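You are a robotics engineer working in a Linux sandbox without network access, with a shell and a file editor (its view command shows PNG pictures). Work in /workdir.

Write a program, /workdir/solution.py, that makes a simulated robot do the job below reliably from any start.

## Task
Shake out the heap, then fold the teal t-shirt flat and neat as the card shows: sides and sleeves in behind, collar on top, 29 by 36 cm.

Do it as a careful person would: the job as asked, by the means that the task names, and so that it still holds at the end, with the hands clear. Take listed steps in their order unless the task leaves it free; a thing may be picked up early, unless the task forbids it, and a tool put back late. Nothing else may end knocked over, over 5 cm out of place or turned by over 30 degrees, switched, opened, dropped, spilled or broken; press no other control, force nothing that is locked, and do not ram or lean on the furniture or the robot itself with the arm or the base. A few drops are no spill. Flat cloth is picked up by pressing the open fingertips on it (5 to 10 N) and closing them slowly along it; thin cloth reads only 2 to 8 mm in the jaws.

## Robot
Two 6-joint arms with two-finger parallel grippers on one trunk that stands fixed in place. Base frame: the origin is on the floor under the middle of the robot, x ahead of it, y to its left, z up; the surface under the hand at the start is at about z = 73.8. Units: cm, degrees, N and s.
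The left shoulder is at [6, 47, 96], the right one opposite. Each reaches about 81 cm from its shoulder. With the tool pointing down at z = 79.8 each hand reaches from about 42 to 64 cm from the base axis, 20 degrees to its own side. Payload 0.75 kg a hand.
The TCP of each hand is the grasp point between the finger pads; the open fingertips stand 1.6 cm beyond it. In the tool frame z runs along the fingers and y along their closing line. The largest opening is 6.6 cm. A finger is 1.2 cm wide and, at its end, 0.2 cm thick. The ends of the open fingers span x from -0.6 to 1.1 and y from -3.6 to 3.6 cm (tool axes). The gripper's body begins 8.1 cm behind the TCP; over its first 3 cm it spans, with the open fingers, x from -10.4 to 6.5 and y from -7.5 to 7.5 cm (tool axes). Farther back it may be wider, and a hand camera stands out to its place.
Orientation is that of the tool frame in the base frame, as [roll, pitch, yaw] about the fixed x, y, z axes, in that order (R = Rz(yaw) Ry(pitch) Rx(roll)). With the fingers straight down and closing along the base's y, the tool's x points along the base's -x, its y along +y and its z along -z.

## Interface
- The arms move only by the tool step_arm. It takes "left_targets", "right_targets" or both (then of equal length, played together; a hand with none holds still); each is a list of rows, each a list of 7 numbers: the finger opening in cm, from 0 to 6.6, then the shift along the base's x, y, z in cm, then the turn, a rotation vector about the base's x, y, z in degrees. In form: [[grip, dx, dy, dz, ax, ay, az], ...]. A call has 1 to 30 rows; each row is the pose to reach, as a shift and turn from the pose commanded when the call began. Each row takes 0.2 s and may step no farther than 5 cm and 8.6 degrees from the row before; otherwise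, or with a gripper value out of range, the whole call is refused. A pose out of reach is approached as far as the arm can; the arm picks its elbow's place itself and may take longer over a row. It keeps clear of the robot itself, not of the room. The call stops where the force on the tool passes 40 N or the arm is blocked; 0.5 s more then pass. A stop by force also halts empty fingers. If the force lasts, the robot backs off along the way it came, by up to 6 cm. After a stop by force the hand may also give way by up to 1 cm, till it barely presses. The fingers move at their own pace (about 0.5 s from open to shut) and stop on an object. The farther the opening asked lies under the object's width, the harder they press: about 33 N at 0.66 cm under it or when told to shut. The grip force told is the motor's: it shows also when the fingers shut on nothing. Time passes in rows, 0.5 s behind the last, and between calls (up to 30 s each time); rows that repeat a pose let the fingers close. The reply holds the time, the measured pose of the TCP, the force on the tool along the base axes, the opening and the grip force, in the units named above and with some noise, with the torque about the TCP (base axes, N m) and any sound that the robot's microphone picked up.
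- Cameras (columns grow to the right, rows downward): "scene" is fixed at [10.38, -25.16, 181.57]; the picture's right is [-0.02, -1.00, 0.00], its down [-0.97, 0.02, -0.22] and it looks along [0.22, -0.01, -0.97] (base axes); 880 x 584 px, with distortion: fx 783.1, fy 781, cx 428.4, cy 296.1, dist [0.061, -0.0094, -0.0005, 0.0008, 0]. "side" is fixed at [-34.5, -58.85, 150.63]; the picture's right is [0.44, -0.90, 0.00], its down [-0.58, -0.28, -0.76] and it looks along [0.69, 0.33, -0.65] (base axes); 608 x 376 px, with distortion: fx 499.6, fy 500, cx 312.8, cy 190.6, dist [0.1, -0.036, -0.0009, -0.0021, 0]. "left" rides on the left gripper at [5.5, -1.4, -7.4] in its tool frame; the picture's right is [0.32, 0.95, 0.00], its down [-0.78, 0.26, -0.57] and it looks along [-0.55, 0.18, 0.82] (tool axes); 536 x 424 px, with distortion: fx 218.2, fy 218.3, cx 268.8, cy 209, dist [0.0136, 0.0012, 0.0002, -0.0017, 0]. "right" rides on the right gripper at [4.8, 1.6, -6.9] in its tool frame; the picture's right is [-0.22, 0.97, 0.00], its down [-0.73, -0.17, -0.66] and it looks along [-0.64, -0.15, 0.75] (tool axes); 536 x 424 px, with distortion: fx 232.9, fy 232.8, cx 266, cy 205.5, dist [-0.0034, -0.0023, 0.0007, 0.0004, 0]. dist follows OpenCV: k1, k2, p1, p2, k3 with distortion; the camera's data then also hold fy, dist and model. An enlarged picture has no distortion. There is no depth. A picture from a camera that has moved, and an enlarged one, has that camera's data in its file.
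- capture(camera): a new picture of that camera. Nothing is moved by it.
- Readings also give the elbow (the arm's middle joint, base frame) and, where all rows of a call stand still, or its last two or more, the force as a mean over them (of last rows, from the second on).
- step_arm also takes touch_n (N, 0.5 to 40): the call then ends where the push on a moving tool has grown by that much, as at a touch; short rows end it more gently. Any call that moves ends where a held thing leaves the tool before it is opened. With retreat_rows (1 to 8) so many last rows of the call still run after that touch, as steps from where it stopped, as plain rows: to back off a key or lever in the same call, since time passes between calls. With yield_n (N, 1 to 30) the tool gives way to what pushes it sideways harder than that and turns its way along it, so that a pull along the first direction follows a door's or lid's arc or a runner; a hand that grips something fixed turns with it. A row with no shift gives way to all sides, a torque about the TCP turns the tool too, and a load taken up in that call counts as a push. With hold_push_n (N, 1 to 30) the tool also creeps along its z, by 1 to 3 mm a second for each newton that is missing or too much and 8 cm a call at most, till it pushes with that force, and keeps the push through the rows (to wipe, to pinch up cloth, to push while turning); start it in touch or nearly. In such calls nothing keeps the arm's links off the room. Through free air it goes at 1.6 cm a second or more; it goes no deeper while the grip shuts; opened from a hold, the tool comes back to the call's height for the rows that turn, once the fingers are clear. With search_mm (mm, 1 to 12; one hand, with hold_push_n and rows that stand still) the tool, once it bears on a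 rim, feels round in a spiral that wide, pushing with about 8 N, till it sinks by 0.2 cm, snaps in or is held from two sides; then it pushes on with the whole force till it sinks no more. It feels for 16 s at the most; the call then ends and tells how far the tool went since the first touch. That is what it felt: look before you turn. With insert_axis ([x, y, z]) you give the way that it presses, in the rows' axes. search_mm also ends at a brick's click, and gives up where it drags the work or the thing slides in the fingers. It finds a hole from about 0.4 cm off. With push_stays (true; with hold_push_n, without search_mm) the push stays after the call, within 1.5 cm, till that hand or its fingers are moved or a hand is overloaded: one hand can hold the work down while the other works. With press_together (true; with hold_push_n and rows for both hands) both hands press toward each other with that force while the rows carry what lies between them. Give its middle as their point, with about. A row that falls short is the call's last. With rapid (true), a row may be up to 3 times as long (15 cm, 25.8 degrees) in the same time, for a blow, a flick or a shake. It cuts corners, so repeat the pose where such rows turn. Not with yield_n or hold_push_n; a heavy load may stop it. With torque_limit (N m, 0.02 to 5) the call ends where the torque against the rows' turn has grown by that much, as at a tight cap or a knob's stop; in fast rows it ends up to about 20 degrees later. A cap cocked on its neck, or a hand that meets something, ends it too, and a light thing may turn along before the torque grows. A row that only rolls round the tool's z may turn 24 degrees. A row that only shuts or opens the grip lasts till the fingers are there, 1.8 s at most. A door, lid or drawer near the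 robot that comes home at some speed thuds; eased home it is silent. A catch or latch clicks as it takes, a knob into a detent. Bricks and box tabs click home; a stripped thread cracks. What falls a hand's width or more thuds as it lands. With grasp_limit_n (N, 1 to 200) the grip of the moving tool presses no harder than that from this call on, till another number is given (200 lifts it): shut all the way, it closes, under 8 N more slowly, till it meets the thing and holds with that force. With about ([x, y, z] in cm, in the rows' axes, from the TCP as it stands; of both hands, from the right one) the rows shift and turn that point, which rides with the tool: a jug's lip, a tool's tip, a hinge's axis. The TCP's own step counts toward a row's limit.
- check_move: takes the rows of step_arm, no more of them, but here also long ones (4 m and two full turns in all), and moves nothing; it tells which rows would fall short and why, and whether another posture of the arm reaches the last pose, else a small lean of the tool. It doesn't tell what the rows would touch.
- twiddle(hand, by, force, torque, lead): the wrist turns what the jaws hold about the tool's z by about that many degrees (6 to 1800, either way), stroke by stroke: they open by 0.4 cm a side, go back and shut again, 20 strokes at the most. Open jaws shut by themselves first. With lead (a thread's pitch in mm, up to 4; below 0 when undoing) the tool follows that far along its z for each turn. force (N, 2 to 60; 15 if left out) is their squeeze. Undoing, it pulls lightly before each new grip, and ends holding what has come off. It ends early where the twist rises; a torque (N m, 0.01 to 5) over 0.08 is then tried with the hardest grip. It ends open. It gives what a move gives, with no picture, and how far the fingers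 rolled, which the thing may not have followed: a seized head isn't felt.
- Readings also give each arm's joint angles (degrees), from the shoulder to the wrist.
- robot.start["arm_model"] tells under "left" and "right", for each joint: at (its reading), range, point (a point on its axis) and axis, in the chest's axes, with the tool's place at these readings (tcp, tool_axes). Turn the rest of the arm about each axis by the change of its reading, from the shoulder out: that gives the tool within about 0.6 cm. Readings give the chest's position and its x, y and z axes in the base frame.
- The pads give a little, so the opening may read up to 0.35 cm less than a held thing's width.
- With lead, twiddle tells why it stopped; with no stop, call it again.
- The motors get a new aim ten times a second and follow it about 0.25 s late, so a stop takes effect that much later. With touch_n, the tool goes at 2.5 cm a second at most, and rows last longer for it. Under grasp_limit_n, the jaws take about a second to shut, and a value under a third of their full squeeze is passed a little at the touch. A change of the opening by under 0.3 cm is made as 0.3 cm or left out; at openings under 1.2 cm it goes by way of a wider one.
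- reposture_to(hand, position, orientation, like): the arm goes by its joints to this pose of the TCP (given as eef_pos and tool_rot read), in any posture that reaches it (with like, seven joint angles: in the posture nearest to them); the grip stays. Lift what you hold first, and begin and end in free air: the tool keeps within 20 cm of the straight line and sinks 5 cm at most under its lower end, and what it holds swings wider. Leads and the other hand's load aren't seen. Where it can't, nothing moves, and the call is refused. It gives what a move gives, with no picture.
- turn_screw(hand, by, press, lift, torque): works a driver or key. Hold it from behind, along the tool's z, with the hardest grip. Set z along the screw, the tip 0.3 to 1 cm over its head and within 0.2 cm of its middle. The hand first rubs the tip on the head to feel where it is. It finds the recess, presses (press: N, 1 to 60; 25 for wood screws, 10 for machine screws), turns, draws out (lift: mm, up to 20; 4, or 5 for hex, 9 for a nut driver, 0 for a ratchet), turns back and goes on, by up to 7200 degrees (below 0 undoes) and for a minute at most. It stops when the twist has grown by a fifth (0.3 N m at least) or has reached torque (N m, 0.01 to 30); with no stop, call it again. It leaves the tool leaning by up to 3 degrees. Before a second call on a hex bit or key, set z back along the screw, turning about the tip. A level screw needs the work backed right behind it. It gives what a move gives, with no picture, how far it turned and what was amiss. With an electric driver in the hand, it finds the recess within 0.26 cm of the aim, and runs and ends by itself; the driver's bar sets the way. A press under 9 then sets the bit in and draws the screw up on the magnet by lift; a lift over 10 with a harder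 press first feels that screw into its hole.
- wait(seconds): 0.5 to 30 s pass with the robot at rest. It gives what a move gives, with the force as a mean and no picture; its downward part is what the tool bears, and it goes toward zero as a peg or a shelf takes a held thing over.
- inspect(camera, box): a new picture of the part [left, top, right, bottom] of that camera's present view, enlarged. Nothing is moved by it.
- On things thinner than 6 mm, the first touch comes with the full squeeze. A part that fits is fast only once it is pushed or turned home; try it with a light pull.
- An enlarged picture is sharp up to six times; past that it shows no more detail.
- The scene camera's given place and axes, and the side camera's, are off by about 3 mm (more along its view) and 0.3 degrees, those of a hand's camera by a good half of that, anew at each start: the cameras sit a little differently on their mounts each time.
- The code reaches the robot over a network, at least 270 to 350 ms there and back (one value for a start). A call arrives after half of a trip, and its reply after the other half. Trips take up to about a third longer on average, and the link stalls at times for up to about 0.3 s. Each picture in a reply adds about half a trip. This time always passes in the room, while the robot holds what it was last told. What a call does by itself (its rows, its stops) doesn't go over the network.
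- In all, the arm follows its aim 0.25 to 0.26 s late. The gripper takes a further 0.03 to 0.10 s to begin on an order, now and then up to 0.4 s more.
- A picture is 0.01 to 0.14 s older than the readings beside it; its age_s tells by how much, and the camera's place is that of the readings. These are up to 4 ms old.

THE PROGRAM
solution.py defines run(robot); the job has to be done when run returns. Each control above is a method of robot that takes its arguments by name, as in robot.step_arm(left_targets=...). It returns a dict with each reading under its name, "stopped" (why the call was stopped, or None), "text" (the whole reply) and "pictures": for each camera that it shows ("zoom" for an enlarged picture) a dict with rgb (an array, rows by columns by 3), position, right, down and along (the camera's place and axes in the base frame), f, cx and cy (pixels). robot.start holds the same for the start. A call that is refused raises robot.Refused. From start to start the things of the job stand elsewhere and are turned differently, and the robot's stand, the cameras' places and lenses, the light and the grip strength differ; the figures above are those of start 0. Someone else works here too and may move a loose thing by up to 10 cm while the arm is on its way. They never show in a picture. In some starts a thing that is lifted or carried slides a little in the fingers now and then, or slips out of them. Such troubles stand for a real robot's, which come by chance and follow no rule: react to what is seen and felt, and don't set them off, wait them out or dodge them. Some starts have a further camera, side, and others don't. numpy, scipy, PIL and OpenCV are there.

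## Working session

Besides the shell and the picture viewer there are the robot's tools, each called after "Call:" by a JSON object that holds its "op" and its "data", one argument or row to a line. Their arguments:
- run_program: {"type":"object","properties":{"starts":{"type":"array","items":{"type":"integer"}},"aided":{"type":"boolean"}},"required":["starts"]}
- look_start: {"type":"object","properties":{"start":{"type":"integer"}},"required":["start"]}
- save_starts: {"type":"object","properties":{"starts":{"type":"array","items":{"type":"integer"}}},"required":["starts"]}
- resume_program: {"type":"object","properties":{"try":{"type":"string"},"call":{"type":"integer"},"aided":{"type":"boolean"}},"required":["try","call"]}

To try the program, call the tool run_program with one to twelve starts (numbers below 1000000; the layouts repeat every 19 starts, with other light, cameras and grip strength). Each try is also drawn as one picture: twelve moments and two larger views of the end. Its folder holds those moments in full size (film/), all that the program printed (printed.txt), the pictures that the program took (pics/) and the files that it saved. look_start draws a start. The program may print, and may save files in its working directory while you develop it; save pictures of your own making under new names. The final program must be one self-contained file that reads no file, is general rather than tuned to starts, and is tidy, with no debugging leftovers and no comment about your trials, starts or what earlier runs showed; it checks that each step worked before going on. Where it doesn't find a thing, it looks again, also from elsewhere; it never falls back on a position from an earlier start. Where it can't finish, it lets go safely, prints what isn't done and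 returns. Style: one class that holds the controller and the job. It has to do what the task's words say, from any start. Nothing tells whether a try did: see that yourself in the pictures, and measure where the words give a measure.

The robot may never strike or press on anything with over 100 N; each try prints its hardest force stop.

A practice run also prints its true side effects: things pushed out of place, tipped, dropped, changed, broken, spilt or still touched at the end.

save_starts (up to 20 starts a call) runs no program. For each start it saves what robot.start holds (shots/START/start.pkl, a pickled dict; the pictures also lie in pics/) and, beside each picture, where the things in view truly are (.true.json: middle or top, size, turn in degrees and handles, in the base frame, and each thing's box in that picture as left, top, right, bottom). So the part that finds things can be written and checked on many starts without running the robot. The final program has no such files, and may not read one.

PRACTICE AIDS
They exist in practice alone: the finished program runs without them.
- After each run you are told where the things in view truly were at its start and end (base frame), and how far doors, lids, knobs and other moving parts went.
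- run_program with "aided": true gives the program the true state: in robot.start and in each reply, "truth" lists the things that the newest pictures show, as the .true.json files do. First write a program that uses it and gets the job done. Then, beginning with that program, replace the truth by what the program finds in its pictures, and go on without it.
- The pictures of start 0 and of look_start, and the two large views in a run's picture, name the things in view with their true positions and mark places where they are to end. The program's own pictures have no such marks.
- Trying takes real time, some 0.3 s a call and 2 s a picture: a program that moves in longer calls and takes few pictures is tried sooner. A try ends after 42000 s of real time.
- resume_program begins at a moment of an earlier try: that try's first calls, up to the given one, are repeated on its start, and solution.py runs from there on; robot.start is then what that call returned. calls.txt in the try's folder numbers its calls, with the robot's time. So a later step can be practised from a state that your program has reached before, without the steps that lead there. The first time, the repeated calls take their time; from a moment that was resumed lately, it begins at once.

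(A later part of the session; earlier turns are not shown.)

View /workdir/view/a.png

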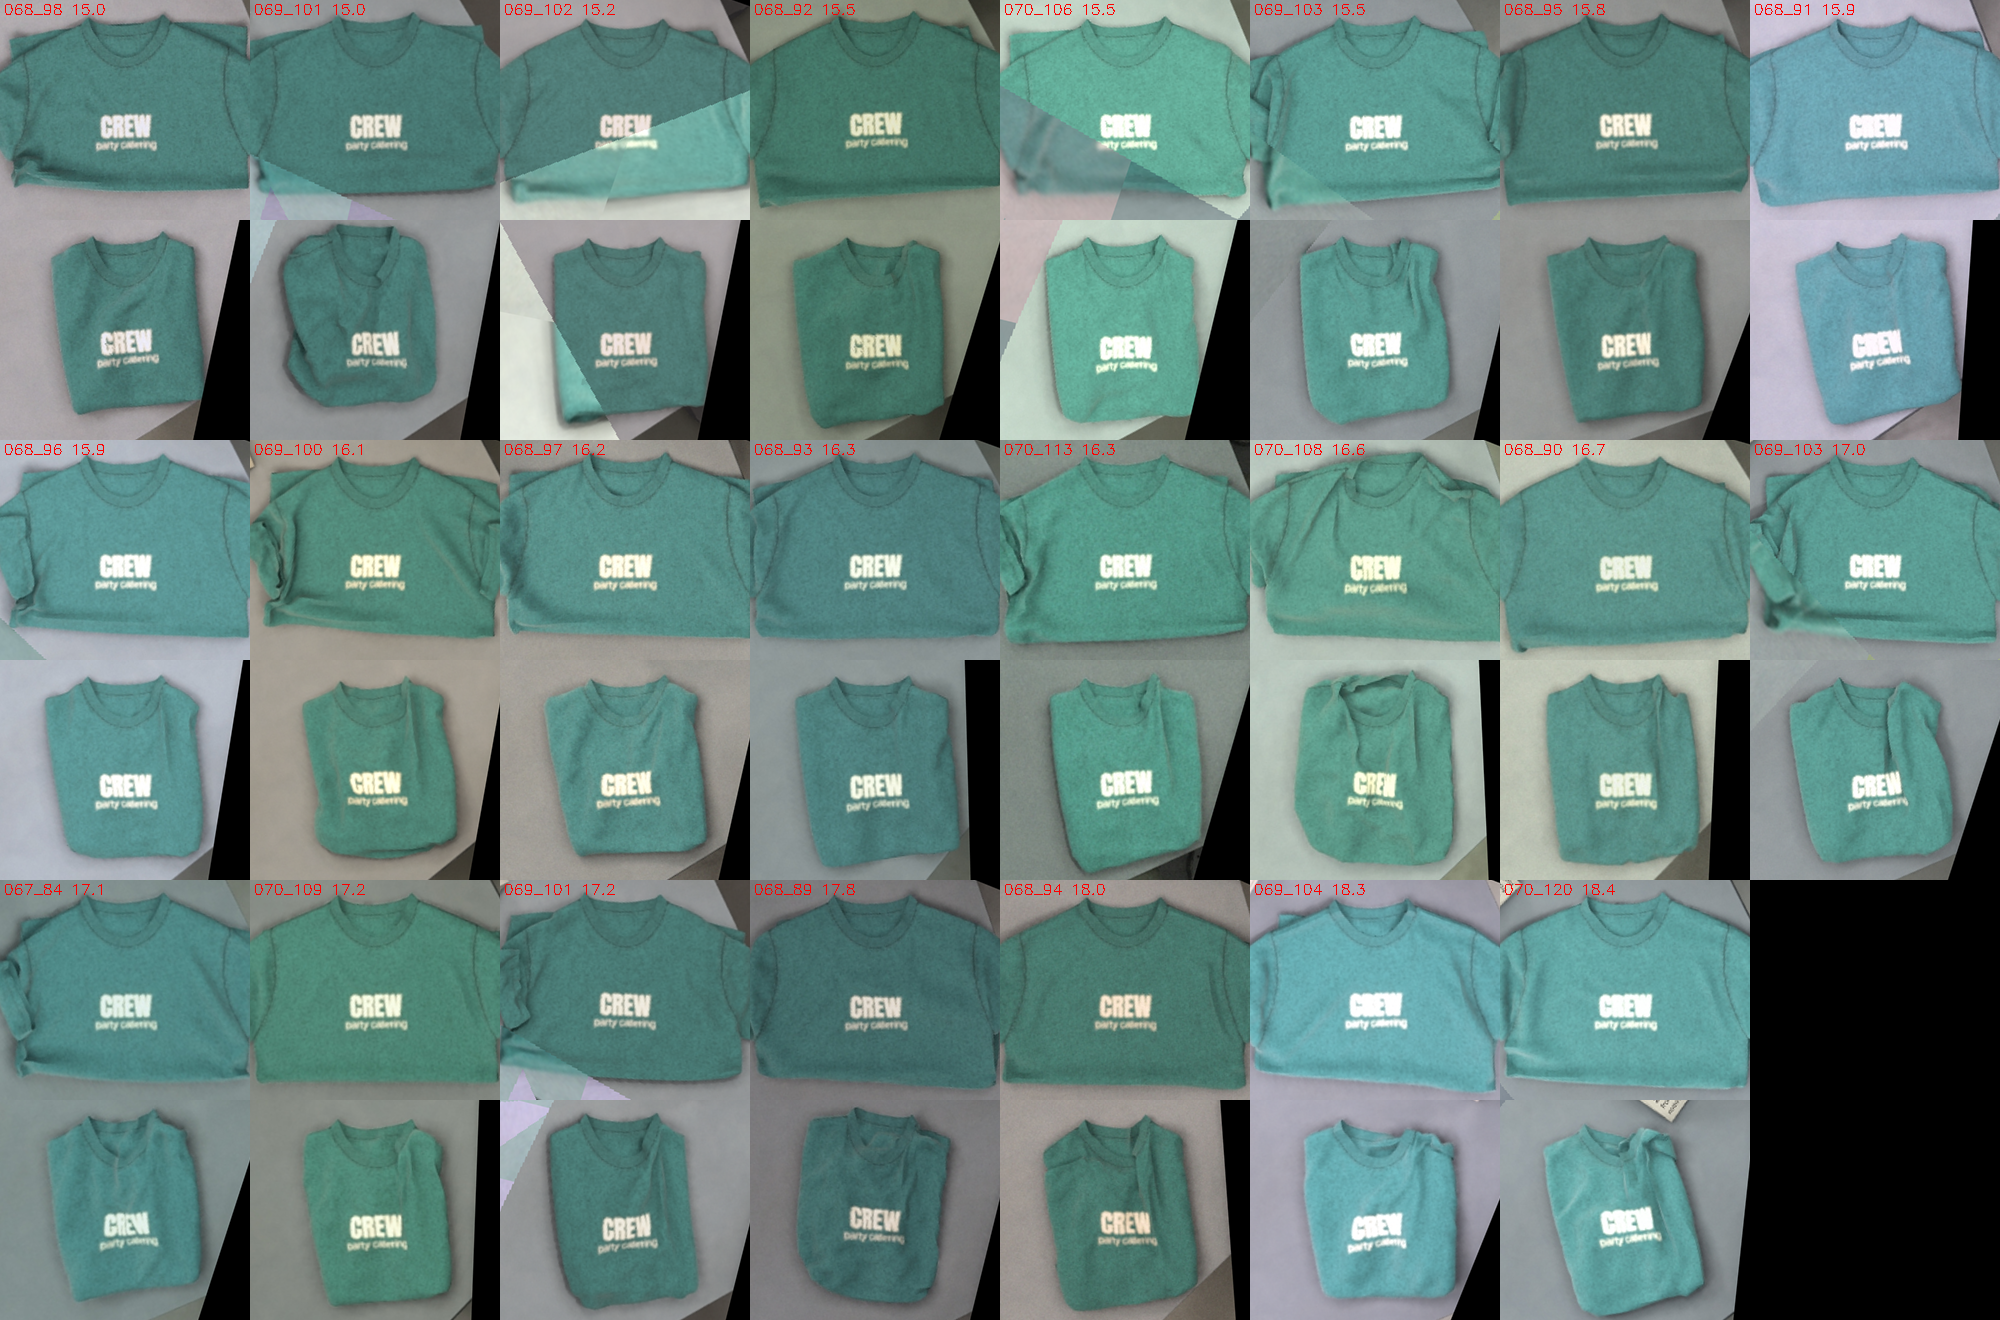

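```bash
cd /workdir && ls src dev | head -120 && wc -l src/*.py && cat src/a_head.py
```

```text
dev:
at.py
cardrect.py
col.py
core.py
crease.npy
crease.py
cv.py
dbg.py
e10.py
e11.py
e12.py
e13.py
e14.py
e15.py
e16.py
e17.py
e18.py
e19.py
e2.py
e20.py
e21.py
e22.py
e3.py
e4.py
e5.py
e6.py
e7.py
e8.py
e9.py
ed.py
ends.py
endv.py
ex.npy
fin.py
final_069.py
flat.py
hm.py
lay.py
lays.py
lib.py
looks.py
lp.py
mock.py
mock2.py
openl.py
opens.py
parcel.py
pick.py
pinches.py
relief.py
replay.py
s1.py
s2.py
s_a.py
s_e.py
s_full.py
s_lay.py
s_look.py
s_st.py
s_x.py
scoops.py
search.py
seq.py
sidep.py
skew.py
spreads.pkl
spreads.py
spreads2.pkl
spreads3.pkl
spreads3.py
spreads3_old.pkl
spreads_old.pkl
spv.py
spv3.py
states.py
stereo2.py
swaps.py
t_card.py
t_col.py
t_collar.py
t_cor.py
t_cov.py
t_crease.py
t_dec.py
t_dry.py
t_end.py
t_ends.py
t_ex.py
t_fill.py
t_hem.py
t_mask.py
t_meas.py
t_near.py
t_print.py
t_pull.py
t_room.py
t_scoop.py
t_slack.py
t_tc.py
t_teal.py
t_ten.py
t_tip.py
t_tip2.py
tab.py
tables.pkl
xh.py
xs.py
xv.py

src:
a_head.py
b_motion.py
c_vision.py
d_unfold.py
devwrap.py
e_fold.py
z_tail.py
  197 src/a_head.py
  297 src/b_motion.py
  286 src/c_vision.py
  228 src/d_unfold.py
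  139 src/devwrap.py
  186 src/e_fold.py
   26 src/z_tail.py
 1359 total
"""Shakes out a heaped t-shirt and folds it to 29 by 36 cm, front and collar on top.

Lengths are in cm, angles in degrees, places in the robot's base frame.
"""
import contextlib
import itertools
import re

import cv2
import numpy as np
from scipy import ndimage, optimize
from scipy.spatial.transform import Rotation

# The robot and its stand.
HANDS = ("left", "right")
OTHER = {"left": "right", "right": "left"}
SIDE = {"left": 1, "right": -1}
UP = np.array([0.0, 0.0, 1.0])
FINGERS_DOWN = Rotation.from_euler("xyz", [180, 0, 180], degrees=True)
OPEN, FINGERTIP, UPPER_ARM, HAND_LENGTH = 6.6, 1.6, 30.3, 20.0
TABLE_REACH = 71.0                 # how far from its shoulder a hand can pinch on the table
PLATE_FRONT, NEAREST = 18.0, 26.0  # x of the trunk's front, and the least x for a hand beside it
MIDDLE = np.array([45.0, -7.0])    # a place that both hands reach well

# The things of the job.
TABLE_WIDTH = 70.0
CARD_WIDTH, CARD_DEPTH, CARD_HEIGHT = 36.0, 10.5, 19.6
HEM_WIDTH, SHIRT_LENGTH, SLEEVE_SPAN, SLEEVES_TO_HEM, COLLAR_HANG = 47.5, 68.5, 69.0, 55.0, 39.0
COLLAR_DEPTH, COLLAR_TIPS, PRINT_TO_SHOULDER, PRINT_TO_HEM = 9.0, 0.8, 17.6, 47.1

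# What the card asks for.
WIDTH, LENGTH, TOLERANCE, STICKS_OUT, STANDS_UP = 29.0, 36.0, 2.5, 1.5, 1.9

# How the shirt is folded.
PRINT_TO_CREASE = 16.8             # where it is held for the fold across, below the print's top edge
HELD_LINE = 11.3                   # where it is held for the side folds, left of its middle
HALF_WIDTH = 14.0                  # where the side folds are laid, before they settle
FRONTS = np.array([28.8, 23.9])    # cloth between each hand and the far side's fold
BALANCE = 1.25                     # how much more of the lower half than of the upper one is taken at the crease
LEAD = 9.5                         # how far the hands run ahead of cloth that they trail down
FLARE = 24                         # how far the left hand turns the crease outward
LAST_START = 1300.0                # s after which the job is not begun anew

# The table is mapped from above: rows run toward the robot, columns to its right.
MAP_CORNER, MAP_SCALE, MAP_SHAPE = np.array([105.0, 60.0]), 4, (400, 520)
GRID = MAP_CORNER - np.moveaxis(np.indices(MAP_SHAPE), 0, -1) / MAP_SCALE


class Setback(Exception):
    """A step did not work; the job has to go back to an earlier one."""


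def norm(v):
    return np.linalg.norm(v, axis=-1)


def unit(v):
    return np.asarray(v, float) / max(norm(v), 1e-9)


def heading(v):
    return float(np.degrees(np.arctan2(v[1], v[0])))


def along(angle):
    return np.stack([np.cos(np.radians(angle)), np.sin(np.radians(angle))], -1)


def frame(angle):
    """The rows are the directions ahead and to the left."""
    return along(np.array([angle, angle + 90.0]))


def wrap(angle, period=360.0):
    return (angle + period / 2) % period - period / 2


def at_height(xy, z):
    xy = np.asarray(xy, float)[..., :2]
    return np.concatenate([xy, np.zeros_like(xy[..., :1]) + np.asarray(z)[..., None]], -1)


def attitude(azimuth, tilt=0.0, spin=0.0):
    """Fingers leaning by tilt toward azimuth, and spun about their own axis."""
    return Rotation.from_euler("ZYZ", [azimuth, -tilt, spin], degrees=True) * FINGERS_DOWN


def disc(radius):
    size = 2 * round(radius * MAP_SCALE) + 1
    return cv2.getStructuringElement(cv2.MORPH_ELLIPSE, (size, size))


def largest(mask):
    count, labels, stats, _ = cv2.connectedComponentsWithStats(mask.astype(np.uint8))
    return labels == 1 + np.argmax(stats[1:, 4]) if count > 1 else np.zeros(mask.shape, bool)


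def sample(image, pixels):
    """An image's values at (column, row) places."""
    pixels = np.asarray(pixels, float)
    values = ndimage.map_coordinates(image, pixels.reshape(-1, 2).T[::-1], np.float32, order=1, mode="nearest")
    return values.reshape(pixels.shape[:-1]).astype(float)


def lookup(table_map, xy):
    return sample(table_map, ((MAP_CORNER - xy) * MAP_SCALE)[..., ::-1])


def project(camera, points):
    """Pixels of points in a picture, and whether they fall inside it."""
    offset = points - camera["position"]
    depth = offset @ camera["along"]
    x, y = (np.clip(offset @ camera[axis] / np.maximum(depth, 1e-3), -1.7, 1.7) for axis in ("right", "down"))
    r2 = x * x + y * y
    k1, k2, p1, p2, k3 = np.zeros(5) if camera.get("dist") is None else camera["dist"]
    radial = 1 + r2 * (k1 + r2 * (k2 + r2 * k3))
    column = camera["cx"] + camera["f"] * (x * radial + 2 * p1 * x * y + p2 * (r2 + 2 * x * x))
    row = camera["cy"] + (camera.get("fy") or camera["f"]) * (y * radial + p1 * (r2 + 2 * y * y) + 2 * p2 * x * y)
    rows, columns = camera["rgb"].shape[:2]
    inside = (depth > 1) & (1 + 3 * k1 * r2 + 5 * k2 * r2 ** 2 > 0.2)
    inside &= (column > 1) & (column < columns - 2) & (row > 1) & (row < rows - 2)
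    return np.stack([column, row], -1), inside


def tints(rgb):
    """How red and how blue each pixel is against its green."""
    logs = np.log(cv2.GaussianBlur(rgb.astype(np.float32), (0, 0), 0.8) + 4)
    return logs[..., 0] - logs[..., 1], logs[..., 2] - logs[..., 1]


def weave(camera, points):
    """The fine grain of the cloth that a picture shows on a millimetre grid of points."""
    pixels = project(camera, points)[0].astype(np.float32)
    light = np.log(cv2.remap(camera["rgb"][..., 1], pixels, None, cv2.INTER_CUBIC) + np.float32(4))
    grain = cv2.GaussianBlur(light, (0, 0), 1) - cv2.GaussianBlur(light, (0, 0), 3.5)
    grain *= cv2.erode(cv2.remap(camera["cloth"], pixels, None, cv2.INTER_NEAREST), np.ones((11, 11)))
    return grain / np.sqrt(cv2.GaussianBlur(grain * grain, (0, 0), 5) + 1e-6)


def turned_to_match(camera, fixed, points, cloth):
    """The camera, turned so that it agrees with a fixed one about the cloth that lies near a grid of points."""
    patches, searched = np.pad(weave(fixed, points), 15), np.pad(weave(camera, points), 85)
    matches = []
    for row, column in 15 * np.argwhere(cloth[::15, ::15]):
        _, likeness, _, best = cv2.minMaxLoc(cv2.matchTemplate(
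            searched[row:row + 171, column:column + 171], patches[row:row + 31, column:column + 31], cv2.TM_CCORR_NORMED))
        if likeness > 0.5:
            matches.append((points[row, column], points[row, column] + at_height(best[::-1], 70) / 10 - 7))
    if len(matches) < 10:
        return camera
    places, found = np.swapaxes(matches, 0, 1)
    first, second = places - fixed["position"], found - camera["position"]

    def misfit(change):
        rays, eye = Rotation.from_rotvec(change[:3]).apply(second), camera["position"] + change[3] * second.mean(0)
        miss = (eye + rays * (places - eye)[:, 2:] / rays[:, 2:] - places) @ [1, 1j, 0]
        heights = miss / ((first / first[:, 2:] - rays / rays[:, 2:]) @ [1, 1j, 0])
        return np.append(heights.imag, 0.1 * heights.real)

    change = np.zeros(4)
    for scale in (1.2, 0.4, 0.1):
        change = optimize.least_squares(misfit, change, loss="cauchy", f_scale=scale, x_scale=0.02).x
    axes = {axis: Rotation.from_rotvec(change[:3]).apply(camera[axis]) for axis in ("right", "down", "along")}
    return camera | axes | {"position": camera["position"] + change[3] * second.mean(0)}


def card_likeness(camera):
    """Positive where a picture shows lettered cream paper, negative elsewhere."""
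    warm = cv2.GaussianBlur(camera["red"] / 2 - camera["blue"], (0, 0), 1.5)
    light = np.log(camera["rgb"][..., 0] + np.float32(4))
    light -= np.median(light[(abs(warm) < 0.03) & (light > np.percentile(light, 35))])
    paper = cv2.morphologyEx(light, cv2.MORPH_CLOSE, np.ones((5, 5)))
    cream = (warm > 0.05) & (paper > -0.1)
    cream &= cv2.blur((cream & (paper - light > 0.15)).astype(np.float32), (31, 31)) > 0.04
    return cream - np.float32(0.35)


def shortfall(margin, wanted, weight=1.0):
    return weight * np.maximum(wanted - margin, 0) ** 2


class ShirtFolder:
    def __init__(self, robot):
        self.robot = robot
        self.reading = robot.start
        self.shoulder = {hand: np.array([6.0, 47.0 * SIDE[hand], 96.0]) for hand in HANDS}
        self.aim, self.turn, self.grip = {}, {}, {hand: OPEN for hand in HANDS}
        self.adopt_pose(HANDS)
        self.twist = dict.fromkeys(HANDS, 0.0)
        self.table, self.touches, self.offsets = 73.8, [], []
        self.grey = {}
        self.camera_skew = {hand: np.zeros(3) for hand in HANDS}
        self.viewpoints = itertools.cycle((0, 8, -8))
        self.edges = self.card = None
        self.on_table = self.off_card = self.in_view = self.access = None
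        self.shirt = self.known = self.lettering = None
```

```bash
cd /workdir && cat src/d_unfold.py
```

```text
    # ---------------------------------------------------------------- shaking out

    def find_shirt(self, height=0.6):
        for _ in range(3):
            self.survey(height=height)
            if self.shirt.sum() > 100 * MAP_SCALE ** 2:
                return
        raise Setback("the shirt was not found")

    def take_heap(self):
        """Takes the shirt by its thickest part, and tells with which hand.
        If it has slipped from one hand, the other keeps it."""
        if not any(self.grip.values()) and self.holds("left") != self.holds("right"):
            return max(HANDS, key=self.holds)
        self.put_down()
        self.find_shirt()
        depth = ndimage.distance_transform_edt(self.shirt) / MAP_SCALE
        worth = {hand: np.minimum(depth, 2 * self.access[hand]) for hand in HANDS}
        hand = max(HANDS, key=lambda hand: worth[hand].max() - SIDE[hand])
        xy = GRID[np.unravel_index(worth[hand].argmax(), MAP_SHAPE)]
        self.seat({hand: self.fingertips_at(hand, xy, self.azimuth(hand, xy))}, {hand: 5.0}, 5.0)
        self.shut({hand: -0.3 * UP}, 6)
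        self.check_hold([hand])
        return hand

    def dangle(self, hand):
        """Shakes the shirt from one hand, high up, and tells how far down it hangs."""
        other = OTHER[hand]
        free = GRID[(self.on_table > 6.5) & (self.access[other] > 4) & (GRID[..., 0] > 34)
                    & (norm(GRID - self.shoulder[other][:2]) < TABLE_REACH - 8.5)]
        xy = free[norm(free - self.shoulder[hand][:2]).argmin()]
        top = self.above(xy, 86)
        while not len(self.tilts(hand, top)):
            top = top - UP
        facing, toward = self.azimuth(hand, xy), self.azimuth(other, xy)
        watch = self.above(self.shoulder[other][:2] + 27 * along(toward), 38), attitude(toward, 55), OPEN
        self.move({hand: (self.raised(hand, 14),), "step": 5})
        self.check_hold([hand])
        self.move({other: (self.aim[other] + UP, None, OPEN), "rows": 2},
                  {other: (at_height(self.aim[other], self.table + 45),)}, {other: watch, "step": 10},
                  {hand: (self.above(xy, 45), facing)}, {hand: (top,), "step": 10},
                  *[{hand: (top - dip * UP,), "step": 13} for dip in (12, 0, 12, 0)], {"rows": 3})
        self.check_hold([hand])
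        camera = self.picture(other)
        aside, drop = np.meshgrid(np.arange(-20, 20, 0.5), np.arange(20, 100, 0.5))
        pixels, seen = project(camera, at_height(xy + aside[..., None] * along(toward + 90), top[2] - drop))
        cloth = largest(seen & (sample(camera["teal"], pixels) > 0.5))
        if not cloth.any():
            raise Setback("no shirt hangs from the hand")
        return float(drop[cloth].max())

    def take_lowest(self, hand, length):
        """Trails the dangling shirt's lowest tip onto the table and pinches it with the other hand."""
        other, start = OTHER[hand], self.aim[hand][:2]
        height = min(length + 3, self.aim[hand][2] - self.table)
        self.move({hand: (self.above(start, height),)},
                  {hand: (self.above(start + [29, 0], max(min(length, height) - 28, 10)),),
                   other: self.lookout(other), "step": 6})
        self.check_hold([hand])
        self.survey(["scene"])
        tip = self.find_tip(other)
        if tip is None or not self.known[norm(GRID - tip) < 3].all():
            self.look_closely(other, start + [3, 3 * SIDE[other]])
            tip = self.find_tip(other)
        if tip is None or norm(tip - self.aim[hand][:2]) < 16:
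            raise Setback("the shirt's tip was not found")
        self.pinch({other: (self.inside(tip), 0.0)})

    def hold_far_ends(self, hand):
        """Passes the shirt from hand to hand by its lowest tip, till the hands hold two far ends of it.
        Tells a span at which it is not yet taut."""
        for _ in range(4):
            length = self.dangle(hand)
            self.take_lowest(hand, length)
            hand = OTHER[hand]
            if length > SHIRT_LENGTH + 2:
                break
        return 0.84 * (min(length, 78) - 2)

    def hang_out(self, span, height):
        """Lifts the shirt between both hands, draws it taut from that span on and shakes it. Tells the taut span."""
        self.note_hold()
        self.move({hand: (self.raised(hand, 18),) for hand in HANDS} | {"step": 4.5})
        self.check_hold()
        centre = np.array([54.0, -4.0])
        self.move(self.pair(centre, 0, min(0.93 * span, 52), height - 8), self.pair(centre, 0, span, height, step=4))
        while span < 78 and self.tension() < 3.5:
            self.check_hold()
            span *= 1.085
            self.move(self.pair(centre, 0, span, height, step=4))
        self.move(*[self.pair(centre, 0, span, height + rise, step=11) for rise in (4, -6, 4, -6, 2)])
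        self.check_hold()
        return span

    def spread(self, span, length):
        """Lays the shirt down from two held points, flat at its lower end, and maps it. The left hand lets go
        only if its camera is needed. Tells the direction of the lay, the taut span and where the held points are."""
        def cost(place):
            return (sum(shortfall(lookup(self.access[hand], place(0, SIDE[hand] * 23)), 3) for hand in HANDS)
                    + sum(shortfall(lookup(self.off_card, place(ahead, -25)), 5, 0.6) for ahead in (8, 16, 24)))

        edge, way = self.best_place((35, -6, 0), cost)
        span = self.hang_out(span, length + 6)
        ends = {}
        for hand, share in (("left", 0.5), ("right", -0.44)):
            free = GRID[self.access[hand] > 5]
            ends[hand] = free[norm(free - edge - [37, share * span] @ frame(way)).argmin()]
        self.move(*self.drape(edge - 6 * along(way), way, span, length, length - 33),
                  *({hand: (self.above(ends[hand] + ahead * along(way), height),) for hand in HANDS} | {"step": 3}
                    for ahead, height in ((2, 9), (0, 2.8))))
        self.check_hold()
        self.survey(["scene"])
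        if lookup(self.known, edge + np.mgrid[-4:18, -20:28].reshape(2, -1).T @ frame(way)).mean() < 0.98:
            self.let_go(1.0, ["left"])
            self.survey(["scene", "left"])
        return heading(ends["left"] - ends["right"]) - 90, span, ends

    def free_tip(self, way, ends, beside=None):
        """The sharpest tip that lies clear of the held points; beside names a hand that it has to be near."""
        def cost(places):
            ahead = (places - ends["left"]) @ along(way)
            away = norm(places - ends[beside]) if beside else 0
            return 0.003 * ahead + shortfall(-ahead, 9, 0.02) + shortfall(-away, -35, 0.02)

        return self.corner(cost, 5)

    def drag_out_tip(self, span, ends, beside=None):
        """Trails a shirt that hangs short down to its last bit, which drags its tips out from under it. Tells one of them."""
        if not self.holds("left"):
            self.take({"left": self.rim_spot("left", ends["left"], 1.5)})
        way, _, ends = self.spread(0.92 * span, COLLAR_HANG)
        return self.free_tip(way, ends, beside)

    def hold_hem(self, span, length=SLEEVES_TO_HEM):
        """Spreads the held shirt and moves one hand to a free tip, again and again, till it hangs from both sleeves.
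        Then takes both corners of the hem."""
        kept = None
        for _ in range(8):
            way, span, ends = self.spread(span, length)
            low = ends["left"] @ along(way) - 9
            left, right = (self.corner(lambda places: 0.025 * places @ along(way + aside)
                                       + shortfall(-places @ along(way), -low, 0.02)) for aside in (-40, 40))
            if self.is_hem(left, right) and (left + right) / 2 @ along(way) < low:
                self.let_go(1.0)
                return self.take({"left": self.inside(left), "right": self.inside(right)})
            tip, tangled = self.free_tip(way, ends), False
            if tip @ along(way) > low + 4.5 or max(lookup(self.access[hand], tip) for hand in HANDS) < 1:
                tip = self.drag_out_tip(span, ends)
                tangled = tip @ along(way) > low - 1
            hand, other = sorted(HANDS, key=lambda hand: norm(ends[hand] - tip))
            # While one hand keeps the collar, the hem's two corners would take turns for ever as the tip beside the other.
            if other == kept and -2 < span - SHIRT_LENGTH < 11:
                hand, tip, tangled = other, self.drag_out_tip(span, ends, other), True
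            spots, length = {hand: self.rim_spot(hand, tip)}, SLEEVES_TO_HEM
            if not tangled and not self.holds(other):
                spots[other] = self.rim_spot(other, ends[other], 1.5)
            self.let_go(1.0, HANDS if tangled else [hand])
            self.take(spots)
            span, kept = (self.hold_far_ends(hand), None) if tangled else (0.8 * SLEEVE_SPAN, other)
        raise Setback("the hem's corners did not come free")

    def change_hands(self):
        """Turns the shirt round: puts the held points down where both hands reach them, and takes each with the other hand."""
        centre, way, span = self.note_hold()
        self.move({hand: (self.raised(hand, 18),) for hand in HANDS} | {"step": 4.5},
                  *(self.pair(np.array(xy), way, span, height, step=step) for *xy, way, span, height, step in (
                      (52, -6, 10, 42, 60, 8), (45, -19, 65, 40, 62, 8), (44, -22, 78, 38, 42, 8), (43, -22, 82, 36, 21, 6),
                      (42, -6, 90, 29, 7, 4), (41.5, -1, 92, 26, 2.8, 2))))
        self.check_hold()
        spots = {OTHER[hand]: self.aim[hand][:2] for hand in HANDS}
        self.let_go(0.5)
        self.find_shirt()
        self.take({hand: self.rim_spot(hand, xy + [0, 2], 1.2) for hand, xy in spots.items()})

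    def find_fold_line(self, way):
        """If the shirt lies open and front up: where each hand takes it for the fold across, as (xy, facing)."""
        found = self.find_print(way)
        if not found or abs(found[1] - way) > 12:
            return None
        origin, way = found
        middle = origin + (PRINT_TO_CREASE + np.mean(self.offsets, 0) @ along(way)) * along(way)
        sides = {hand: self.reach_of_cloth(middle, way + 90 * SIDE[hand]) for hand in HANDS}
        if not -4.5 < sum(sides.values()) - HEM_WIDTH < 8 or abs(sides["left"] - sides["right"]) > 6:
            return None
        spots = {}
        for hand, side in SIDE.items():
            # A shoulder that lies far from the print shows that this side was dragged less than the middle.
            lag = 0.22 * np.clip(self.reach_of_cloth(origin + 17 * side * along(way + 90), way + 180) - 13, -4, 4)
            spots[hand] = middle + [-0.5 * side - lag, side * (min(sides[hand], 25) - 1.5)] @ frame(way), way - 90 * side
        return spots

    def lay_open(self):
        """Lays the shirt down from its hem till it lies open, front up and collar near. Tells where to take it next."""
        def cost(place):
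            return (sum(shortfall(lookup(self.access[hand], place(35, SIDE[hand] * 22)), 3.5, 2)
                        + shortfall(lookup(self.access[hand], place(47, SIDE[hand] * 23)), -3, 0.5) for hand in HANDS)
                    + shortfall(lookup(self.on_table, place(26, 24)), 3)
                    + shortfall(lookup(self.on_table, place(4, 16)), 0, 0.3)
                    + sum(shortfall(lookup(self.off_card, place(*spot)), 3) for spot in ((8, -23), (16, -30), (24, -30)))
                    + sum(shortfall(place(-2, aside)[..., 0], 23, 3) for aside in (-10, 10)))

        collar, way = self.best_place((26, -10, 8), cost)
        chest = collar + np.mgrid[18:28, -6:7].reshape(2, -1).T @ frame(way)
        for _ in range(4):
            span = self.hang_out(HEM_WIDTH - 7.5, SHIRT_LENGTH + 3)
            if span > HEM_WIDTH + 10:
                self.hold_hem(0.9 * span)
                continue
            self.move(*self.drape(collar - 3.5 * along(way), way, span, SHIRT_LENGTH, 27.5),
                      *self.sweep(collar, way, (49, 22, span, 4)))
            self.check_hold()
            self.survey(["scene"])
            if self.shows_print() or lookup(self.known, chest).mean() < 0.9:
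                self.move(*self.sweep(collar, way, (50, 13, span - 2, 4)))
                self.let_go()
                self.find_shirt()
                spots, front_up = self.find_fold_line(way), self.shows_print()
                if spots:
                    return spots
                tips = {hand: self.corner(lambda places: 0.03 * places @ along(way - 55 * SIDE[hand])) for hand in HANDS}
                self.take({hand: self.rim_spot(hand, tips[hand]) for hand in HANDS})
                self.hold_hem(self.note_hold()[2], SLEEVES_TO_HEM + 4)
                if front_up:
                    continue
            else:
                self.move(self.pair(collar + 22 * along(way), way, span, 58))
            self.change_hands()
        raise Setback("the shirt did not come to lie open")
```

```bash
cd /workdir && cat src/e_fold.py src/z_tail.py
```

```text
    # ---------------------------------------------------------------- folding

    def look_at_front(self, way, height=0.6):
        """The middles of the collar and of the print's top edge, the direction from one to the other,
        and whether the collar is smooth."""
        self.find_shirt(height)
        found = self.find_print(way)
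        if not found:
            raise Setback("the print is not on top")
        collar, smooth = self.find_collar(*found)
        return collar, found[0], heading(found[0] - collar), smooth

    def fold_across(self, spots):
        """Takes the open shirt by its sides and lays it down with the hem's half behind.
        Tells the direction from collar to crease."""
        self.pinch(spots, 4.6)
        centre, way, rest = self.note_hold()
        rest = max(rest, HEM_WIDTH - 6.5)
        span = rest + 4
        self.move(*self.sweep(centre, way, (-2, 14, rest + 1, 4), (-8, 46, span, 6),
                              *[(-8, height, span, 10) for height in (40, 49, 40, 47)]))
        self.check_hold()

        def cost(place):
            shoulder = place(-32.5, WIDTH / 2)
            return (sum(shortfall(lookup(self.access[hand], place(0, SIDE[hand] * 22)), 1, 2) for hand in HANDS)
                    + shortfall(lookup(self.on_table, shoulder), 6, 2) + shortfall(shoulder[..., 0], 29, 2)
                    + shortfall(-norm(shoulder - self.shoulder["right"][:2]), -60)
                    + sum(shortfall(lookup(self.off_card, place(*spot)), 3, 1.5) for spot in (
                        (-41, -8), (-41, -16), (-41, -24), (-33, -18), (-33, -26), (-24, -30), (-16, -30))))

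        crease, way = self.best_place((62, 0, 24), cost)
        self.move(*self.drape(crease - 45 * along(way), way, span, LENGTH + 1.5, 4.5),
                  *self.sweep(crease, way, (-2, 3.5, span - 1, 2), (0, 2.6, rest + 0.5, 1.5)))
        self.check_hold()
        self.let_go()
        return way

    def scoop(self, way):
        """Takes all layers along the line of the left fold: at the shoulder, where they lie open, and at the crease."""
        _, origin, way, _ = self.look_at_front(way)
        middle, ahead = origin + HELD_LINE * along(way + 90), along(way)
        to_shoulder, to_crease = (self.reach_of_cloth(middle, way + turn) for turn in (180, 0))
        if not 31 < to_shoulder + to_crease < 37:
            raise Setback("the fold across is not where it should be")
        # The hem ends short of the shoulder: the outer finger slides in till the inner one can come down on both.
        deeper = np.clip(to_shoulder - min(PRINT_TO_HEM - 2 * to_crease, PRINT_TO_SHOULDER) - 3.0, 0, 3.6)
        start, outer_tip = self.above(middle - (to_shoulder + 0.9) * ahead, 0), [0, -OPEN / 2 - 0.2, FINGERTIP]
        for roll in range(0, 40, 3):
            leaning, upright = (Rotation.from_rotvec(at_height(roll * ahead, 0), degrees=True) * attitude(way, 4 + lean, -90)
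                                for lean in (min(9 * deeper, 18), 0))
            if self.reaches("right", start + at_height([6, 2] @ frame(way), 2), upright.apply(UP)):
                break
        self.seat({"left": self.fingertips_at("left", middle + (to_crease - 1.7) * ahead, way - 90),
                   "right": (start - leaning.apply(outer_tip), leaning)}, {"left": 4.5, "right": OPEN})
        goal = self.aim["right"] + self.turn["right"].apply(outer_tip) + at_height(deeper * ahead, 0)
        self.move(*({"right": (goal - turn.apply(outer_tip), turn), "step": 0.7} for turn in (leaning, upright)),
                  {"rows": 2}, hold_push_n=5)
        self.adopt_pose(["right"])
        # The left hand's shift evens out the two halves between the hands.
        self.shut({"left": self.turn["left"].apply([0, 0.35 * deeper - BALANCE, 0]) - 0.4 * UP,
                   "right": at_height(3.1 * ahead, -0.7)}, 8, hold_push_n=4)

    def lay_sides(self, edge, way, span, fronts):
        """Trails the far side onto the table, then turns the front back over it; the held side slips in under it.
        Fronts says how much cloth is to lie on top ahead of each hand."""
        def leg(aheads, heights, step, flare):
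            across = np.sqrt(span ** 2 - np.ptp(aheads) ** 2 - np.ptp(heights) ** 2) + 0.3
            return {hand: self.pair(edge + ahead * along(way), way, across, height, flare)[hand]
                    for hand, (ahead, height) in zip(HANDS, np.broadcast(aheads, heights))} | {"step": step}

        ends = np.array([49.4, 48.5]) - 2 * fronts
        edge = edge + [max(NEAREST + 0.5 - (edge + [ends[0], span / 2] @ frame(way))[0], 0), 0]
        self.move(*self.sweep(edge, way, *[(-9, height, span, 7) for height in (55, 51, 57)], flare=FLARE), {"rows": 2},
                  *self.sweep(edge, way, (-9, 51, span, 4), (3, 45.5, span, 4), (16, 37, span, 4), flare=FLARE),
                  leg(50 - fronts, fronts + 3, 3, FLARE))
        self.move(leg(52.5 - 1.5 * fronts, 14, 3.5, FLARE / 2), leg(ends, 3, 2.5, 0))
        self.check_hold()

    def draw_smooth(self):
        """Draws the right hand back till the front has no slack left beside the collar."""
        self.survey(["scene"], 1.5)
        way = heading(self.aim["left"] - self.aim["right"])
        found = self.find_print(way)
        if found:
            held = (self.measured_pose("right")[0][:2] - np.mean(self.offsets, 0) - found[0]) @ along(found[1] + 90)
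            back = at_height(np.clip(HELD_LINE - 0.6 - held, 0, 3) * along(way + 90), 0)
            self.move({"right": (self.aim["right"] + back, self.turn["right"]), "step": 0.8}, {"rows": 1})

    def excess_ahead(self):
        """By how much the front is too wide ahead of each hand, as far as it is seen.
        What the near edge misses is shared between the width and the collar's place."""
        self.survey(["scene"], 1.5)
        way, steps = heading(self.aim["left"] - self.aim["right"]), np.arange(7, 22, 0.1)
        found = self.find_print(way)
        if not found:
            return np.zeros(2)
        lines = [down * along(way) + steps[:, None] * along(way + turn) for down, turn in ((8, -90), (-10, -90), (0, 90))]
        bare = lookup(self.known & ~self.shirt, found[0] + lines) > 0.5
        excess = (steps[bare.argmax(1)] - HALF_WIDTH) * bare.any(1)
        return (excess[:2] + 0.3 * excess[2]) * bare.any(1)[:2]

    def fold_sides(self):
        """Folds both sides in behind, again if the width comes out wrong. Tells the direction from collar to crease."""
        centre, way, rest = self.note_hold()
        span = rest + 3.5
        self.move(*self.sweep(centre, way, (0, 12, rest + 1, 3), (0, 35, span, 6), flare=FLARE))
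        self.check_hold()

        def cost(place):
            return (sum(shortfall(lookup(self.access[hand], place(ahead, SIDE[hand] * 14)), margin)
                        for hand in HANDS for ahead, margin in ((0, 5), (25, 0)))
                    + shortfall(lookup(self.off_card, place(10, -22)), 6) + shortfall(lookup(self.on_table, place(-9, 18)), 1.5)
                    - sum(2 * lookup(self.in_view, place(ahead, 15)) for ahead in range(18, 27)))

        edge, way = self.best_place((35, -9, -4), cost)
        fronts = FRONTS
        for allowed in (1.1, 1.5, np.inf):
            self.lay_sides(edge, way, span, fronts)
            self.draw_smooth()
            excess = self.excess_ahead()
            if max(abs(excess)) < allowed:
                break
            fronts = np.clip(fronts - 0.85 * excess, FRONTS - 3, FRONTS + 3)
            fronts = np.clip(fronts, fronts.mean() - 3, fronts.mean() + 3)
            self.move(*self.sweep(edge, way, (8, 25, span, 6)))
        self.let_go(6.0, rise=1.0)
        return way + 90

    def pat(self, places, heights):
        """Presses the highest of these places down with the fingertips."""
        poses = {hand: [] for hand in HANDS}
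        for _ in range(5):
            if heights.max() > 0.5 * STANDS_UP:
                xy = places[heights.argmax()]
                hand = max(HANDS, key=lambda hand: lookup(self.access[hand], xy))
                poses[hand].append(self.fingertips_at(hand, xy, self.azimuth(hand, xy)))
                heights = heights * (norm(places - xy) > 2.8)
        for hand in HANDS:
            legs = [{hand: (place + 22 * UP, self.facing(hand, place, turn), 3.5)} for place, turn in poses[hand][:1]]
            for place, turn in poses[hand]:
                legs += [{hand: (place + 9 * UP, turn), "step": 4}, {hand: (place + 0.2 * UP, turn), "step": 1.7}, {"rows": 3},
                         {hand: (place + 10 * UP, turn), "step": 3}, {"rows": 2}]
            self.move(*legs, *self.withdraw([hand]))

    def flatten(self):
        """Pats the folded shirt till it is flat, and tells how far any part still stands up."""
        for allowed in (0.65, 0.8, 0.9, np.inf):
            self.find_shirt(1.3)
            relief = self.relief()
            standing_up = relief and np.percentile(relief[1], 99.7)
            if not relief or standing_up < allowed * STANDS_UP:
                break
            self.pat(*relief)
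        self.move({"left": self.lookout("left")})
        return standing_up

    def measure(self, collar, way):
        """How far the folded shirt's four sides lie from the collar, each in the main and at its farthest."""
        points = GRID[self.shirt] - collar
        way = min(way + np.arange(-12, 12, 0.5), key=lambda trial: np.ptp(points @ frame(trial).T, axis=0).prod())
        sides = []
        for turn in (0, 180, 90, -90):
            outward, aside = frame(way + turn) @ points.T
            strips = np.round(aside - aside.min()).astype(int)
            sides.append(np.percentile(ndimage.maximum(outward, strips, np.unique(strips)), [75, 100]))
        return sides

    def faults(self, way, standing_up):
        """What is amiss with the folded shirt, by the measures on the card."""
        collar, _, way, smooth = self.look_at_front(way, 1.3)
        crease, top, left, right = self.measure(collar, way)
        top[0] = min(top[0] + COLLAR_TIPS, top[1])
        width = max(left + right, key=lambda size: abs(size - WIDTH))
        length = max(crease + top, key=lambda size: abs(size - LENGTH))
        off_middle, sticking_out = abs(left - right)[0] / 2, np.diff([crease, top, left, right]).max()
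        if standing_up is None:
            print("The shirt's flatness could not be measured.")
        checks = ((abs(width - WIDTH) > TOLERANCE - 0.1, f"it is {width:.1f} cm wide"),
                  (abs(length - LENGTH) > TOLERANCE - 0.1, f"it is {length:.1f} cm long"),
                  (off_middle > TOLERANCE - 0.1, f"its collar is {off_middle:.1f} cm off the middle"),
                  (not smooth, "its collar is crumpled"),
                  (sticking_out > STICKS_OUT, f"a part sticks out by {sticking_out:.1f} cm"),
                  ((standing_up or 0) > STANDS_UP, "a part stands up"))
        return [fault for amiss, fault in checks if amiss]

    def work(self):
        """Shakes out and folds the shirt, and begins anew as long as a step fails or the result misses the card's measures."""
        while True:
            try:
                if self.access is None:
                    self.find_room()
                self.hold_hem(self.hold_far_ends(self.take_heap()))
                self.scoop(self.fold_across(self.lay_open()))
                faults = self.faults(self.fold_sides(), self.flatten())
                if not faults:
                    print("The shirt is folded as the card shows.")
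                    return
                trouble = "the shirt is folded, but " + " and ".join(faults)
            except (Setback, self.robot.Refused) as setback:
                trouble = f"the shirt is not folded: {setback}"
            if self.reading["clock"] > LAST_START:
                break
            print(f"Beginning anew, as {trouble}.")
        for _ in range(3):
            with contextlib.suppress(Setback, self.robot.Refused):
                self.put_down()
        print(f"Not done: {trouble}.")


def run(robot):
    ShirtFolder(robot).work()
```

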